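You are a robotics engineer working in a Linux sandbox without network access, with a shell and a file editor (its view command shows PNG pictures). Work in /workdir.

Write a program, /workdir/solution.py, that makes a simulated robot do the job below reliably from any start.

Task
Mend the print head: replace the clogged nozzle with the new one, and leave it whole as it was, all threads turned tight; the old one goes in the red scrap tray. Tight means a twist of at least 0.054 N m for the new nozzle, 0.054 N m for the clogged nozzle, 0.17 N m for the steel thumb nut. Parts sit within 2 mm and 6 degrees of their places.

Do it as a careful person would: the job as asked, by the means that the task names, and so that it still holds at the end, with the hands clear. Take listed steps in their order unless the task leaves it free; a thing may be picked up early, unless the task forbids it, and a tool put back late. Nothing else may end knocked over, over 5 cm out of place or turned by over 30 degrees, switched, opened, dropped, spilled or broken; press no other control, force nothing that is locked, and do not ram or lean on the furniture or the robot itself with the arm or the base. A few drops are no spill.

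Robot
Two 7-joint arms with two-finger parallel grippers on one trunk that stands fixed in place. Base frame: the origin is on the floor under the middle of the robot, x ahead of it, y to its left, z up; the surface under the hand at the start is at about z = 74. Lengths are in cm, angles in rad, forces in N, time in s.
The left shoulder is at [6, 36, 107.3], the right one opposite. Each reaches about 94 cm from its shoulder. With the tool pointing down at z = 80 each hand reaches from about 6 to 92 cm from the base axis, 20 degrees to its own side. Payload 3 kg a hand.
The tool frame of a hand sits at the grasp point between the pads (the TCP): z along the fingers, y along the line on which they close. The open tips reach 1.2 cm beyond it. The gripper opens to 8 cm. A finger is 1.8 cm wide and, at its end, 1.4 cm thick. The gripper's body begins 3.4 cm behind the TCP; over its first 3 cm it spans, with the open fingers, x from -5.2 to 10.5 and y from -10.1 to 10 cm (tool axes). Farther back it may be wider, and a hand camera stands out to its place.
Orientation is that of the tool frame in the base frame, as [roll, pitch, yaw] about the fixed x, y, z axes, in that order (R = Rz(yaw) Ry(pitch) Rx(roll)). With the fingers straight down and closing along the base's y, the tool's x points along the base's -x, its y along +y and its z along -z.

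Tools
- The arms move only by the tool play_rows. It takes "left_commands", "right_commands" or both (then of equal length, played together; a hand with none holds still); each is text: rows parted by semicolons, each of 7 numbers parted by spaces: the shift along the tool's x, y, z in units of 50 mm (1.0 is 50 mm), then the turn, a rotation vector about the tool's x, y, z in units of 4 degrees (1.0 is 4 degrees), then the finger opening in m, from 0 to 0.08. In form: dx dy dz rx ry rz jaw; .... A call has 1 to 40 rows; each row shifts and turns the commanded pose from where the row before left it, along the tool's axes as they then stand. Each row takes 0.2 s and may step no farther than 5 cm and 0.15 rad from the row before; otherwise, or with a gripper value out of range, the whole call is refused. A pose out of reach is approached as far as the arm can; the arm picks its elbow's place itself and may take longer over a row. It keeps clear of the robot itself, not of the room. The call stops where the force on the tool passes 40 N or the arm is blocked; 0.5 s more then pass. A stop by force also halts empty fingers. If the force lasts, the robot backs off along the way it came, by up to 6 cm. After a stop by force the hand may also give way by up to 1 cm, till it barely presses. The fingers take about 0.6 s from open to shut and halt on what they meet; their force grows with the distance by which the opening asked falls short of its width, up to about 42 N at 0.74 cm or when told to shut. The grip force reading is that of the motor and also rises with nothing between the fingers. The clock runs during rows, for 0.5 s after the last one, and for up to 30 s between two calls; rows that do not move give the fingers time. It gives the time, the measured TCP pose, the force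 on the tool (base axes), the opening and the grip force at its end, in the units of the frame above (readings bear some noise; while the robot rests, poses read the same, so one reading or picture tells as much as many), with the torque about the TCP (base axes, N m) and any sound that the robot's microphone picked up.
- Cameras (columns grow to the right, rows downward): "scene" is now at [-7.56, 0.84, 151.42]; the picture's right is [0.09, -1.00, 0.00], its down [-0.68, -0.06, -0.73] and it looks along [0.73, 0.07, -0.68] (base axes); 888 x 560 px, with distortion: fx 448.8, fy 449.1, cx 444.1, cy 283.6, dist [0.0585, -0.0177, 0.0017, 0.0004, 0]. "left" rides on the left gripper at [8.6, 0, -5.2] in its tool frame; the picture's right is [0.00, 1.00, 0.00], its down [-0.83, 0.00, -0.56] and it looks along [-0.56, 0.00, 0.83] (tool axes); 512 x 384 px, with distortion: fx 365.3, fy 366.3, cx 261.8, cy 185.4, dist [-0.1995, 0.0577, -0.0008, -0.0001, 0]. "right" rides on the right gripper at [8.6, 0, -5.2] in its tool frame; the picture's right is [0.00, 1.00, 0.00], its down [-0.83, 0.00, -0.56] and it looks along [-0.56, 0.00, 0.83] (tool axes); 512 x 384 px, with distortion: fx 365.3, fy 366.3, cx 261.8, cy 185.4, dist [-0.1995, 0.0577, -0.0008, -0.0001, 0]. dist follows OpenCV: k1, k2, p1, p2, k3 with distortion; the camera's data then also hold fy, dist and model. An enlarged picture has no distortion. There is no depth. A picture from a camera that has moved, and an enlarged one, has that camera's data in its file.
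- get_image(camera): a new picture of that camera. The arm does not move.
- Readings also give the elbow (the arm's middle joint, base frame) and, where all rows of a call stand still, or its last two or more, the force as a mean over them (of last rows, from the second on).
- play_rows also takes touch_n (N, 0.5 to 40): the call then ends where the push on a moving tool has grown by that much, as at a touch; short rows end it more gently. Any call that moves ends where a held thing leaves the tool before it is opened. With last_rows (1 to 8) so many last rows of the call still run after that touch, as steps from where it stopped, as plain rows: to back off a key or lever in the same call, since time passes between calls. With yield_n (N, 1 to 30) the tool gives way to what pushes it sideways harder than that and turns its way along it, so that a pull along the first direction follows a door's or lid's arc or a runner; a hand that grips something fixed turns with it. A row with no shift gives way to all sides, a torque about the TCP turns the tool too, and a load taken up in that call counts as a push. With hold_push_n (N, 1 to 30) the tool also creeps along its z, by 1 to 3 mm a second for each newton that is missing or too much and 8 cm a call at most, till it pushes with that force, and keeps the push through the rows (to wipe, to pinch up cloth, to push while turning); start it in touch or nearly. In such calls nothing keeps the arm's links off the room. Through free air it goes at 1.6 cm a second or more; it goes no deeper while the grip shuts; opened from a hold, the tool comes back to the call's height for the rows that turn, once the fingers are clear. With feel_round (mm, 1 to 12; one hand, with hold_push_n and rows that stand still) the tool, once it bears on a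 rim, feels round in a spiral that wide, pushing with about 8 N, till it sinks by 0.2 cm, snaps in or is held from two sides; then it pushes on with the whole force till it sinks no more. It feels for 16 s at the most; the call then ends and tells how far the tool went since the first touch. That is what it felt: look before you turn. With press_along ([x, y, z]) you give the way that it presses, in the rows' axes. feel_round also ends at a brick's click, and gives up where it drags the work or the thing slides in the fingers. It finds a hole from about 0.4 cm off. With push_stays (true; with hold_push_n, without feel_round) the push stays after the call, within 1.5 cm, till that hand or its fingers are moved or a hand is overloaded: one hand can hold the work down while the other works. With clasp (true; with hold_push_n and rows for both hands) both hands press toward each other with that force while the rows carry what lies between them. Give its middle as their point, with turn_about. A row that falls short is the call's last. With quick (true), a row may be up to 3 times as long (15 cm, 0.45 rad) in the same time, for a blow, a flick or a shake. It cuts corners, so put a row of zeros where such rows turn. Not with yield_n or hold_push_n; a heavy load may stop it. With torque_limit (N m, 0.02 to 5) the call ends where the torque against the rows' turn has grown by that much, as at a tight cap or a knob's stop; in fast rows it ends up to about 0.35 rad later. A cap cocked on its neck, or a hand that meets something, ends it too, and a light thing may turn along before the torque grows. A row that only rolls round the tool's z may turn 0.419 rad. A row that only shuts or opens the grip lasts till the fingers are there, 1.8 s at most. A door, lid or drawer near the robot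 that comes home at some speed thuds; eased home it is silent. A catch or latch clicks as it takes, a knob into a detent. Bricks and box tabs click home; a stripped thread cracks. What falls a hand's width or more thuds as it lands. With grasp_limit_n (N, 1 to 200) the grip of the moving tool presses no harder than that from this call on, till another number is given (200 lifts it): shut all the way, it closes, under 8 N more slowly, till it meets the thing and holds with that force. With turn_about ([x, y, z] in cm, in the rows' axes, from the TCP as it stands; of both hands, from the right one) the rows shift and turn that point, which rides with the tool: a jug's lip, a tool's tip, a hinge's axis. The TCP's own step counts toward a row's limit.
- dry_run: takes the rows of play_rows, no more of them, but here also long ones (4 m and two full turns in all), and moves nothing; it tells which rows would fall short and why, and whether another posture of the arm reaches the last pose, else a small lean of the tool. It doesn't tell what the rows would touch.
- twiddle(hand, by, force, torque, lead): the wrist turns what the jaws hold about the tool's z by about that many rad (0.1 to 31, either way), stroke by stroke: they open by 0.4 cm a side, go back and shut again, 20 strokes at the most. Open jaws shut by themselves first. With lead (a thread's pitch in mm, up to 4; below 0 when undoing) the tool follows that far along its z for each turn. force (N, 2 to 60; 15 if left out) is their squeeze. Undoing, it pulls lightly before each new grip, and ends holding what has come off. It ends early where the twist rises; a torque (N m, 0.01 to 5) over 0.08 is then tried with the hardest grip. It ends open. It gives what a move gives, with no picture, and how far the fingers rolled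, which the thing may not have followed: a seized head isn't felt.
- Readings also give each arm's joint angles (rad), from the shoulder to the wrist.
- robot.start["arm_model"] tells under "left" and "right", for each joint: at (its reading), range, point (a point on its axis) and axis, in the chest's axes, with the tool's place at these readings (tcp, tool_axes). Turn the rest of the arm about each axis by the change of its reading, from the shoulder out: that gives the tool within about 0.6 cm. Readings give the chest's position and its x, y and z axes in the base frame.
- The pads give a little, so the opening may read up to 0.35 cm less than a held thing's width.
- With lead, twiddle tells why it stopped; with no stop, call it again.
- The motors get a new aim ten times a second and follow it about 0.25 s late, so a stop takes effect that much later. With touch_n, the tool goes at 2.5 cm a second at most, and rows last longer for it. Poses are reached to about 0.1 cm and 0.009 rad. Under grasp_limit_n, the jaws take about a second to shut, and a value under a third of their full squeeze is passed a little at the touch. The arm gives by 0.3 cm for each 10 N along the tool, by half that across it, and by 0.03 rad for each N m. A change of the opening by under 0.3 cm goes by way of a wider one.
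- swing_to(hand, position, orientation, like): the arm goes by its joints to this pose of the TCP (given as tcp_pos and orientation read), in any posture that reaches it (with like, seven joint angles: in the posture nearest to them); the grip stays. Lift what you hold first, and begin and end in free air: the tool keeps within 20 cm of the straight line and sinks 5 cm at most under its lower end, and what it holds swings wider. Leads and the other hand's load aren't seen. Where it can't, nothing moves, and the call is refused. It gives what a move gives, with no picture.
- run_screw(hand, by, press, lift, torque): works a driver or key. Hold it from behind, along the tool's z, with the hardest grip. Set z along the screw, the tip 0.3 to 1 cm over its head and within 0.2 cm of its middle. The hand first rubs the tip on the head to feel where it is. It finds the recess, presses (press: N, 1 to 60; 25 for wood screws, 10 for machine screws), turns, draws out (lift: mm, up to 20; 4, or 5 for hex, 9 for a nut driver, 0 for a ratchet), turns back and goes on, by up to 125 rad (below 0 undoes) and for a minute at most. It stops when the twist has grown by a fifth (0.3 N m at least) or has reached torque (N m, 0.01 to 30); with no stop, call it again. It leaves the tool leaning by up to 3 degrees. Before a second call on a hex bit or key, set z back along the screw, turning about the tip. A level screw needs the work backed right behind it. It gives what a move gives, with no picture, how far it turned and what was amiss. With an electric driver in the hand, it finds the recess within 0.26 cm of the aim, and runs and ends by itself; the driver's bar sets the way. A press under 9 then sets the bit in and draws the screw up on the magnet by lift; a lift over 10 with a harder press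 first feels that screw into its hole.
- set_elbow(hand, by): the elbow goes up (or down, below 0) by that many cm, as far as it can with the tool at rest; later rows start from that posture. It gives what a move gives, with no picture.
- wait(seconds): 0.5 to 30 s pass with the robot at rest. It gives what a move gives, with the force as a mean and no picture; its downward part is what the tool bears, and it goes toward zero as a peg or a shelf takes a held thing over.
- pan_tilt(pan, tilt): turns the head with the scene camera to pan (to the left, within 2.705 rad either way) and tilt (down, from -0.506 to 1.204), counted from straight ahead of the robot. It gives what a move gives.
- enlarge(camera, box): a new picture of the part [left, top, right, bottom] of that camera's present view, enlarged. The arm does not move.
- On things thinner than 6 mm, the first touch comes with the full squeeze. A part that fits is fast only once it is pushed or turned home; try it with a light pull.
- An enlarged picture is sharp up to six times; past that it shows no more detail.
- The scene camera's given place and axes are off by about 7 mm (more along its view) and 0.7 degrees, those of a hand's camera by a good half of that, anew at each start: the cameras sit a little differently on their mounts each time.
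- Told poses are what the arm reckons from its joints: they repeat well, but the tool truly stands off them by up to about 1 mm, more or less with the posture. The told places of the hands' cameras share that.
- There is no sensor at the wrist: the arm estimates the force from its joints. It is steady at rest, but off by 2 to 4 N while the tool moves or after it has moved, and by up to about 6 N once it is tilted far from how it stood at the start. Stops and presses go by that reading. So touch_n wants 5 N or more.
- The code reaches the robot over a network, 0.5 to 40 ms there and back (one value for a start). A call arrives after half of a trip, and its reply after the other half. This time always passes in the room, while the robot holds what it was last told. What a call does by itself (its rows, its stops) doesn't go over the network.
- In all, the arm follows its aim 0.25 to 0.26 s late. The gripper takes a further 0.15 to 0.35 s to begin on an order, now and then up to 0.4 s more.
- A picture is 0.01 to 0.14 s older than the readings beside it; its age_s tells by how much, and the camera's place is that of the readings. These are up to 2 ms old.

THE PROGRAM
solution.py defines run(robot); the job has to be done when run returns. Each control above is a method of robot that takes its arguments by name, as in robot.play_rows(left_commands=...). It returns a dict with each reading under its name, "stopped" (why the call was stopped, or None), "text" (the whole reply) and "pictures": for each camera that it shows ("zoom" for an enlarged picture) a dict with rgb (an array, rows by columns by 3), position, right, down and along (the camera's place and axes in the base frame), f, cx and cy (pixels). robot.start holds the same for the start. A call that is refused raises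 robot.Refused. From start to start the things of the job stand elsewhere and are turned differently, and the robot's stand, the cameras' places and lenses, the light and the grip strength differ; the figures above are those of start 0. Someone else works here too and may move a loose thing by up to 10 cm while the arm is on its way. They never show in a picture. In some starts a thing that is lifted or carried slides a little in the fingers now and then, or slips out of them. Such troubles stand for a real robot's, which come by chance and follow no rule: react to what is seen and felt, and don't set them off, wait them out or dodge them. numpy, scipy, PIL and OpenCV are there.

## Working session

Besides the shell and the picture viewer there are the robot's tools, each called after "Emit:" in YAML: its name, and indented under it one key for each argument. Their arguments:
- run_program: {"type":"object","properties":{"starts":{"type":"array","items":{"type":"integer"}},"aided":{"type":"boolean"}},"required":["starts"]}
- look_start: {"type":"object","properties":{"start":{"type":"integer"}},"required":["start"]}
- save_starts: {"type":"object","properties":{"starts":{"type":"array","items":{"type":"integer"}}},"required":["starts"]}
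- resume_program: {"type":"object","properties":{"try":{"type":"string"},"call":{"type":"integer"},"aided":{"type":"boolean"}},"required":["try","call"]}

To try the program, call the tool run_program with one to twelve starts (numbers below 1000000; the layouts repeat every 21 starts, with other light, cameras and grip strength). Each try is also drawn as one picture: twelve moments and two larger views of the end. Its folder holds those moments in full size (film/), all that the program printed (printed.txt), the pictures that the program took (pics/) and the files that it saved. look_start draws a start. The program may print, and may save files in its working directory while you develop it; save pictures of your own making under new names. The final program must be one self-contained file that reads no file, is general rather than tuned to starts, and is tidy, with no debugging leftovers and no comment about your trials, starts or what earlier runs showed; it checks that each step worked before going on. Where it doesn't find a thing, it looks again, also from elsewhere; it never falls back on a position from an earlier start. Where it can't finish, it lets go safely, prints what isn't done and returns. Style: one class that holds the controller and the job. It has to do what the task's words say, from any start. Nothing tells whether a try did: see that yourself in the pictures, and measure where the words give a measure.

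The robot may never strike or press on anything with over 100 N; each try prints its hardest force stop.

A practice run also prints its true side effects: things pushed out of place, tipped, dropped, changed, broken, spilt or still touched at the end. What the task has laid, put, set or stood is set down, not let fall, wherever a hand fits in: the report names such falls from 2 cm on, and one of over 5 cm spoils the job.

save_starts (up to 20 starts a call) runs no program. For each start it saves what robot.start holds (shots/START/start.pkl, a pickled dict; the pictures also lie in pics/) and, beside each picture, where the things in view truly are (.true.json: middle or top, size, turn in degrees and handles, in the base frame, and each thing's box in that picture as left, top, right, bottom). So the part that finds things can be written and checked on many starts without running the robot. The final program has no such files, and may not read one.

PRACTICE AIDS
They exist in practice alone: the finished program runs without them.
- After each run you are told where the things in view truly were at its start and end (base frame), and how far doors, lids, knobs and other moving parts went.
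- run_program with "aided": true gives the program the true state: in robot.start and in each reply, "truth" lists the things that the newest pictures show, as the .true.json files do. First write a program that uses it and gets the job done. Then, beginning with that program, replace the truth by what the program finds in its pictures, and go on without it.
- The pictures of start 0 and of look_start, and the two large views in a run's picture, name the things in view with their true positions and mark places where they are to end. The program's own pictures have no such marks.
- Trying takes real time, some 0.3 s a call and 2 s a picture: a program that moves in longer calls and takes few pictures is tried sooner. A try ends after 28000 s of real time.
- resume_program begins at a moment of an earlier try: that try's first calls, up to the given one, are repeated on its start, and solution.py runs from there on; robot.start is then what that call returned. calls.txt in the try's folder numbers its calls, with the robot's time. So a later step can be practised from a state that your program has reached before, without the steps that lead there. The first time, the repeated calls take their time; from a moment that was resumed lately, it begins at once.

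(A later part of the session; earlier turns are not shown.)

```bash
        now = self.station()[3]
        return [(0.1 * abs(self.unwound(self.hand, point, yaw)[0] - now), self.hand,
                 station_at(point - attitude(yaw, pitch) @ centre, yaw, pitch), None) for yaw in yaws]

    def close_on(self, part, pose):
        """Shuts the fingers on a part that rests in this pose; tells whether they hold it."""
        self.set_jaw(0.0, part.squeeze)
        if abs(self.width() - part.width) > 0.25:
            return False
        self.held = Record(part=part, pose=squared(part, relative(self.tool(), pose)))
        self.lies.pop(part.name, None)
        return True

    def let_go(self):
        """Opens the fingers and leaves upward; gives the pose in which the part was left."""
        part, pose, self.held = self.held.part, self.load_pose(), None
        self.set_jaw(part.opening)
        self.glide(raised(self.station(), 3.5), 0.75)
        return pose

    def pick_up(self, part):
        """Takes a loose part from wherever it is; tells whether the hand holds it."""
        share_wanted, plan = 0.6, None
        if part.name not in self.lies:
            self.set_jaw(4.0)
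            self.find(part)
            share_wanted = 0.35
        for height, radius in ((8, 2.5), (3.5, 0.8)):
            plan = self.plan_grasp(part, plan)
            if plan is None:
                raise RuntimeError('there is no room to take the %s' % part.name)
            if plan.hand not in self.calibrated:
                self.calibrate(plan.hand)
            self.take_over(plan.hand)
            self.set_jaw(part.opening)
            before = self.lies[part.name]
            if not self.travel(raised(plan.station, height)):
                return self.miss(part, plan.station)
            if not self.close_look(part, radius, share_wanted):
                return self.miss(part, plan.station) if share_wanted < 0.5 else False
        pose = self.lies[part.name]
        station = plan.station + station_at(to_world(pose, part.grip) - to_world(before, part.grip),
                                            Rotation.from_matrix(pose[1] @ before[1].T).as_rotvec()[2])
        self.settle(raised(station, 3.5), 0.05)
        if self.lower(station, 7) < 0.15:
            self.settle(station)
            if self.close_on(part, pose):
                self.misses = []
                self.glide(raised(station, 3.5), 0.5)
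                return bool(self.held)
        return self.miss(part, station)

    def miss(self, part, station):
        """Backs off after a grasp that failed, and notes to try another."""
        self.misses.append(attitude(*station[3:]))
        self.set_jaw(part.opening)
        self.glide(raised(self.station(), 4), 1.0)
        if part.name in self.lies:
            self.mislay(part)
        return False

    def lower_load(self, station):
        """Carries the part over a station and lowers it; gives how far above the station it touched, or None."""
        if self.travel(raised(station, 1.5)) and self.held:
            left = self.lower(station, 5, 1.0)
            if self.held and left > -0.8:
                return left
        self.glide(raised(self.station(), 2), 1.0)
        return None

    def free_spots(self, part):
        """Pairs of (cost, point) for the pieces of bare bench round the head that have room for the part."""
        spots = to_world(self.head, np.moveaxis(np.mgrid[-32:32:0.5, -32:32:0.5, 0:1][..., 0], 0, -1))
        bare = np.pad(sample(self.chart.view, self.chart.bare, spots, 0), 1)
        margins = 0.5 * cv2.distanceTransform(np.uint8(bare), cv2.DIST_L2, 5)[1:-1, 1:-1] - part.size / 2
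        spots, margins = spots[::4, ::4].reshape(-1, 3), margins[::4, ::4].ravel()
        gaps = np.min([distance(thing.solids, to_local(pose, spots)) for thing, pose in self.bodies()], 0) - part.size / 2
        costs = (0.12 * np.linalg.norm(spots - self.head[0], axis=1) + 0.03 * np.linalg.norm(spots, axis=1)
                 + 0.4 * np.maximum(0, 5 - margins) + 0.6 * np.maximum(0, 6 - gaps))
        return [(costs[k], spots[k]) for k in costs.argsort() if margins[k] > 0.5 and gaps[k] > 2]

    def park(self):
        """Sets the held part on free bench, as nearly upright as the hand can; tells whether it stands there."""
        part = self.held.part
        upright = upright_pitch(self.held.pose[1][:, 2])
        pitches = [upright] + list(np.clip(upright, *vec(*part.span) * DEG) * vec(1, 0.85, 0.7))
        options = [(cost + more + 6 * abs(pitch - upright), *rest) for cost, spot in self.free_spots(part)[:60]
                   for pitch in pitches if -0.9 < pitch < 1.45 for more, *rest in self.placings(spot, pitch, YAWS)]
        plan = self.choose(options, self.obstacles(part.opening))
        if plan is None or plan.gap < 0:
            raise RuntimeError('there is no room to put the %s down' % part.name)
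        left = self.lower_load(plan.station)
        if left is None:
            return False
        sure = abs(self.width() - part.width) < 0.3 and abs(left) < 0.5 and abs(plan.station[4] - upright) < 0.1
        position, axes = self.let_go()
        self.lies[part.name] = np.r_[position[:2], self.head[0][2]], turn(heading(axes[:, 0]) * UP)
        if not sure:
            self.mislay(part)
        return sure

    def approach_seat(self, part, station):
        """Brings the open fingers round a mounted part, by way of a look at the head."""
        self.take_over(self.main)
        self.set_jaw(part.opening)
        for _ in range(3):
            self.travel(raised(station, 3.5))
            before = self.head[0]
            self.check_head(self.look(self.hand, self.seat(part)[0], 6))
            station = station + station_at(self.head[0] - before)
            self.settle(raised(station, 3.5), 0.06)
            if self.lower(station, 7) < 0.15:
                self.settle(station)
                return station
        raise RuntimeError('the fingers do not get round the %s' % part.name)

    def pull_off(self, part):
        attitudes = [(yaw, 0, 0) for yaw in grip_yaws(part, self.seat(part))]
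        plan = self.choose(self.grasps(part, self.seat(part), [self.main], attitudes, [(0, 0)]),
                           self.obstacles(part.opening, part))
        if plan is None:
            raise RuntimeError('the %s is out of reach' % part.name)
        station = self.approach_seat(part, plan.station)
        if not self.close_on(part, self.seat(part)):
            raise RuntimeError('the %s could not be gripped' % part.name)
        self.mounted.remove(part)
        self.glide(raised(station, part.entry + 1.5), 0.3)

    # ------------------------------------------------------------ threads

    def stroke_middle(self, part):
        """The yaw halfway through a stroke: the fingers pass the duct's ring, and the wrist stays in its range."""
        centre = self.seat(part)[0]
        across = [self.unwound(self.main, centre, heading(self.head[1][:, 0]) + a * DEG) for a in (90, -90)]
        return min(across, key=lambda item: item[1])[0]

    def stroke_start(self, part, sense, rise):
        centre = to_world(self.seat(part, rise), part.grip) + self.felt
        return station_at(centre + part.depth * UP, self.stroke_middle(part) - sense * part.stroke / 2)

    def stroke(self, part, sense, rise, press=0.0):
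        """Grips the part and turns it one stroke; sense 1 undoes. How it drags the hand tells where its axis is."""
        start = self.stroke_start(part, sense, rise)
        self.believe_reading()
        pressed = [raised(start, -press)] if press else []
        end = raised(start, -press) + station_at(0 * UP, sense * part.stroke)
        way = [start, start] + pressed + between(raised(start, -press), end, 1, 0.41)
        if self.play(way, [part.opening] + [0.0] * (len(way) - 1), grasp_limit_n=part.wrench):
            drag = np.eye(3) - np.outer(attitude(end[3])[:, 0], attitude(start[3])[:, 0])
            self.felt += 0.4 * np.clip(np.linalg.solve(drag, self.tool()[0] - end[:3]), -0.1, 0.1) * [1, 1, 0]
        return abs(self.width() - part.width) < 0.25

    def wind_back(self, part, sense):
        here = self.station()
        ends = [station_at(here[:3], yaw) for yaw in (here[3], self.stroke_start(part, sense, 0)[3])]
        self.play([here] + between(*ends, 1, 0.41), part.opening)

    def follows(self):
        """Pulls lightly, and tells whether the part in the fingers comes along."""
        here, low = self.station(), self.tool()[0][2]
        for pull in (0.2, 0.45):
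            self.glide(raised(here, pull), 0.1)
            if self.tool()[0][2] - low < pull - 0.13:
                self.glide(here, 0.15)
                return False
        return True

    def unscrew(self, part):
        thread, step = part.turns * part.lead, part.lead * part.stroke / (2 * np.pi)
        self.felt = np.zeros(3)
        self.approach_seat(part, self.stroke_start(part, 1, 0))
        for count in range(int(2 * thread / step)):
            if not self.stroke(part, 1, min(count * step, thread)):
                raise RuntimeError('the fingers lost the %s' % part.name)
            if (count + 1.5) * step > thread:
                carried = squared(part, relative(self.tool(), self.seat(part, thread)))
                if self.follows():
                    self.mounted.remove(part)
                    self.held = Record(part=part, pose=carried)
                    self.glide(raised(self.station(), part.entry + 1), 0.3)
                    return
            self.wind_back(part, 1)
        raise RuntimeError('the %s does not come off' % part.name)

    def tighten(self, part):
        """Turns the part home till its teeth are seen to stay while the fingers slip; tells whether they do."""
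        thread, step = part.turns * part.lead, part.lead * part.stroke / (2 * np.pi)
        self.felt = np.zeros(3)
        self.approach_seat(part, self.stroke_start(part, -1, thread))
        before, still = None, 0
        for count in range(int(2 * thread / step)):
            gripped = self.stroke(part, -1, max(thread - count * step, 0), 0.06 if count < 4 else 0)
            self.wind_back(part, -1)
            if gripped and (count + 4) * step >= thread:
                view = self.look(self.hand, to_world(self.seat(part), part.grip), 2.5)
                teeth = knurl(view, part, fit([view], part, self.seat(part), (0.1, 0.1, 0, 0, 0, 0))[1])
                still = still + 1 if before is not None and abs(np.angle(teeth / before)) < 1 else 0
                before = teeth
            if not gripped or still >= 2 and (count - 1) * step >= thread:
                break
        self.glide(raised(self.station(), 3.5), 1.0)
        return still >= 2 and self.seen_seated(part)

    # ------------------------------------------------------------ the job

    def seatings(self, rise, yaws):
        """Options for choose that hold the part upright over its seat."""
        part, axes = self.held.part, self.held.pose[1]
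        pitch = upright_pitch(axes[:, 2])
        if part is DUCT:
            yaws = [heading(self.head[1][:, 0]) - heading(attitude(0, pitch) @ axes[:, 0])]
        return self.placings(to_world(self.seat(part, rise), part.grip), pitch, yaws, resting=False)

    def set_in(self):
        """Lowers the held part into its seat and lets it go; tells whether it went in."""
        part = self.held.part
        thread, over = part.turns * part.lead, part.entry + 0.5
        plan = self.choose(self.seatings(thread + 0.5 * (part is NEW), YAWS), self.obstacles(part.opening))
        if not plan or plan.gap < 0.05 or not part.span[0] - 6 < plan.station[4] / DEG < part.span[1] + 6:
            return False
        yaw = plan.station[3]
        for nudge in (0, 0, 0.2, -0.2, 0.4, -0.4):
            if not self.held or not self.travel(self.seating(over, yaw)) or not self.held:
                return False
            view = self.look(self.hand, self.seat(part, over)[0], 3.5 + 0.4 * part.size)
            if abs(self.width() - part.width) > 0.3 or not self.check_load(view):
                return False
            self.check_head(view)
            above, station = (self.seating(rise, yaw) + station_at(nudge * turn(yaw * UP)[:, 0])
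                              for rise in (over - 0.2, thread))
            self.glide(above, 1.0)
            self.settle(above, 0.04)
            if self.held and self.lower(station, 7 if part is COVER else 5, 0.4) < part.slack and self.held:
                self.lies[part.name] = self.let_go()
                if self.seen_seated(part, thread):
                    del self.lies[part.name]
                    self.mounted.append(part)
                    return True
                self.mislay(part)
                return False
            self.glide(raised(above, 0.4), 0.5)
        return False

    def seating(self, rise, yaw):
        station = self.seatings(rise, [yaw])[0][2]
        station[3] = self.unwound(self.hand, station[:3], station[3])[0]
        return station

    def scrap(self):
        """Lays the held part in the tray; tells whether it is there."""
        part = self.held.part
        upright = upright_pitch(self.held.pose[1][:, 2])
        for _ in range(4):
            if TRAY.name not in self.lies:
                self.find(TRAY)
            if not self.held:
                return False
            before = self.lies[TRAY.name][0]
            plan = self.choose([(cost + 2 * abs(np.cos(pitch - upright)) + 0.3 * abs(pitch - 0.4), *rest)
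                                for pitch in vec(-25, 0, 25, 35) * DEG
                                for cost, *rest in self.placings(before + 0.4 * UP, pitch, YAWS)], self.obstacles(part.opening))
            if plan is None or plan.gap < 0:
                raise RuntimeError('the scrap tray is out of reach')
            if self.travel(raised(plan.station, 4)) and self.close_look(TRAY, 3, 0.3) and self.held:
                left = self.lower_load(plan.station + station_at(self.lies[TRAY.name][0] - before))
                if left is not None and left < 1.2:
                    self.let_go()
                    return True
        return False

    def take_off(self, part):
        if part.lead:
            self.unscrew(part)
        else:
            self.pull_off(part)
        for _ in range(ATTEMPTS):
            if not self.held:
                self.set_jaw(4.0)
                self.find(part)
                if self.put_away(part):
                    return
            if (self.held or self.pick_up(part)) and (self.scrap() if part is OLD else self.park()):
                return
        raise RuntimeError('the %s could not be put away' % part.name)

    def put_away(self, part):
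        """Whether a part that has slipped may stay where it is: the clogged nozzle in the tray, others off the head."""
        centre = to_world(self.lies[part.name], part.grip)
        if part is OLD:
            return TRAY.name in self.lies and (np.abs(to_local(self.lies[TRAY.name], centre)) < (4, 5, 2)).all()
        return distance(FRAME.solids, to_local(self.head, centre)) > part.size / 2

    def put_on(self, part):
        for _ in range(ATTEMPTS):
            if (self.held or self.pick_up(part)) and self.set_in():
                if not part.lead or self.tighten(part):
                    return
                self.unscrew(part)
            elif self.held:
                self.park()
        raise RuntimeError('the %s does not go into its seat' % part.name)

    def steps(self):
        return ([('survey the bench', self.survey)]
                + [('take off the ' + part.name, partial(self.take_off, part)) for part in (NUT, DUCT, COVER, OLD)]
                + [('put on the ' + part.name, partial(self.put_on, part)) for part in (NEW, COVER, DUCT, NUT)]
                + [('clear the hands', self.rest)])

    def give_up(self):
        """Sets down what the hand holds, and takes the hand out of the way."""
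        if self.hand is None:
            return
        self.aim[self.hand] = self.tool()
        for _ in range(2):
            if self.held:
                self.park()
        if not self.held:
            self.set_jaw(min(self.width() + 1, 8.0))
            self.glide(raised(self.station(), 4), 1.0)
            self.rest()

    def work(self):
        steps = self.steps()
        for done, (_, step) in enumerate(steps):
            try:
                step()
            except (RuntimeError, self.robot.Refused) as trouble:
                print('Stopped: %s. Not done: %s.' % (trouble, '; '.join(name for name, _ in steps[done:])))
                with suppress(RuntimeError, self.robot.Refused):
                    self.give_up()
                return
        print('The nozzle is changed and the print head is together again.')


def run(robot):
    Repair(robot).work()
E
cat > /tmp/e.py <<'E'
import sys; sys.path.insert(0,'/workdir/dev')
from ed import F
h=F('0_head.py')
h.rep("from functools import","from contextlib import suppress\nfrom functools import")
h.rep("CELL = 0.5 ","YAWS = np.arange(0, 360, 10) * DEG\nATTEMPTS = 12\nCELL = 0.5 ")
h.rep("entry=2.0, span=(-50, 70))","entry=2.1, slack=0.9, span=(-50, 70))").rep("entry=1.0, span","entry=1.0, slack=0.25, span").rep("entry=2.9, span","entry=2.9, slack=0.2, span").rep("entry=2.2, span","entry=2.2, slack=0.2, span")
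h.rep('''def shape(solids, holes=(), name='', **facts):''','''def shape(solids, holes=(), name='', **facts):''')
h.rep("def upright_pitch(axis):",'''def grip_yaws(part, pose):
    """The yaws of a hand whose fingers close across the part."""
    if part is DUCT:
        return heading(pose[1][:, 0]) + vec(90, -90) * DEG
    return YAWS if abs(pose[1][2, 2]) > 0.98 else heading(pose[1][:, 2]) + vec(0, 180) * DEG


def squared(part, pose):
    """A part's pose in the tool frame once the pads have centred it and turned it parallel to them."""
    across = pose[1][:, 0] if part is DUCT else np.cross(pose[1][:, 2], np.cross([0, 1, 0], pose[1][:, 2]))
    position, axes = spun(part, pose, np.cross(across, [0, np.sign(across[1]), 0]) / np.linalg.norm(across))
    return position - to_world((position, axes), part.grip) * [0, 1, 0], axes


def upright_pitch(axis):''')
h.save()
E
python3 /tmp/e.py
python3 - <<'E'
import re
t=open('/workdir/dev/hook.py').read()
t=t.replace("'calibrate touch_head find pick_up park set_in scrap unscrew tighten pull_off lost follows lower let_go close_on'","'calibrate touch_head find examine miss pick_up park set_in scrap unscrew tighten pull_off follows lower let_go close_on seen_seated put_away'")
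t=t.replace("'w', o[h+'_gripper_width'],","'w', o[h+'_gripper_width'], 'T', o[h+'_torque'][2],")
t=t.replace("(o['stopped'] or '')[:80], str(odd)[:160] if odd else '')","_short(o['stopped']), str(odd)[:400] if odd else '')")
t=t.replace("class Proxy:","""def _short(x):
    if not x: return ''
    return 'TOUCH' if 'as much as was as' in x else 'SLIP' if 'left the tool' in x else x[:200]
class Proxy:""")
t=t.replace("r and '%s %s yaw %.0f pitch %.0f cost","r and '%s %s yaw %.0f pitch %.0f roll %.0f cost").replace("r.station[4] / DEG, r.cost","r.station[4] / DEG, r.station[5] / DEG, r.cost")
t=t.replace("L(_tb.format_exc()); print('FAILED', name, '#%d' % px.n, repr(e)[:150]); return","L(_tb.format_exc()); print('FAILED', name, '#%d' % px.n, repr(e)[:150]); _events(); job.give_up(); return")
t=t.replace("    print('done #%d","    _events(); print('done #%d")
t=t.replace("def _state(job):","""def _events():
    x = open('log.txt').read()
    print({k: x.count(v) for k, v in dict(drops='DROPPED', finds='> find', misses='> miss', parks='> park', setins='> set_in', reach='out of reach').items() if v in x})
def _dropped(s):
    r = Repair.dropped(s)
    if r: L('  DROPPED', '#%d' % s.robot.n, s.missing)
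    return r
Dev.dropped = _dropped
def _state(job):""")
t=t.replace("who = _sys._getframe(1).f_code.co_name\n    L('      fit'","who = _sys._getframe(1).f_code.co_name\n    if who in ('best_stance', '<listcomp>'): return r\n    L('      fit'")
t=t.replace("if who != 'scan':","if who not in ('scan', 'best_stance'):")
t=t.replace("def knurl(view","""_best = best_stance
def best_stance(views, part, rough):
    r = _best(views, part, rough); L('      stance', part.name, [v.id for v in views], '%.2f' % r[0], _est(part, r[1]), 'axis', r[1][1][:, 2], 'TRUE', _tru(_J[0], part))
    _pk.dump((part.name, rough, [v.id for v in views], [v.blockers for v in views]), open('stance_%d.pkl' % views[-1].id, 'wb')); return r
def knurl(view""",1)
t=t.replace("        if r: L","        if r: L")
t=t.replace("    def choose(s, options, obstacles):\n        t = _t.time(); r = Repair.choose(s, options, obstacles)\n","    def choose(s, options, obstacles):\n        t = _t.time(); r = Repair.choose(s, options, obstacles)\n")
open('/workdir/dev/hook.py','w').write(t)
E
cd ../lab && cat > t8.py <<'E'
from lib import *
print(NUT in (NEW,COVER,NUT), [NEW,NUT].index(NUT))
E
python3 t8.py
```

```text
True 1
```

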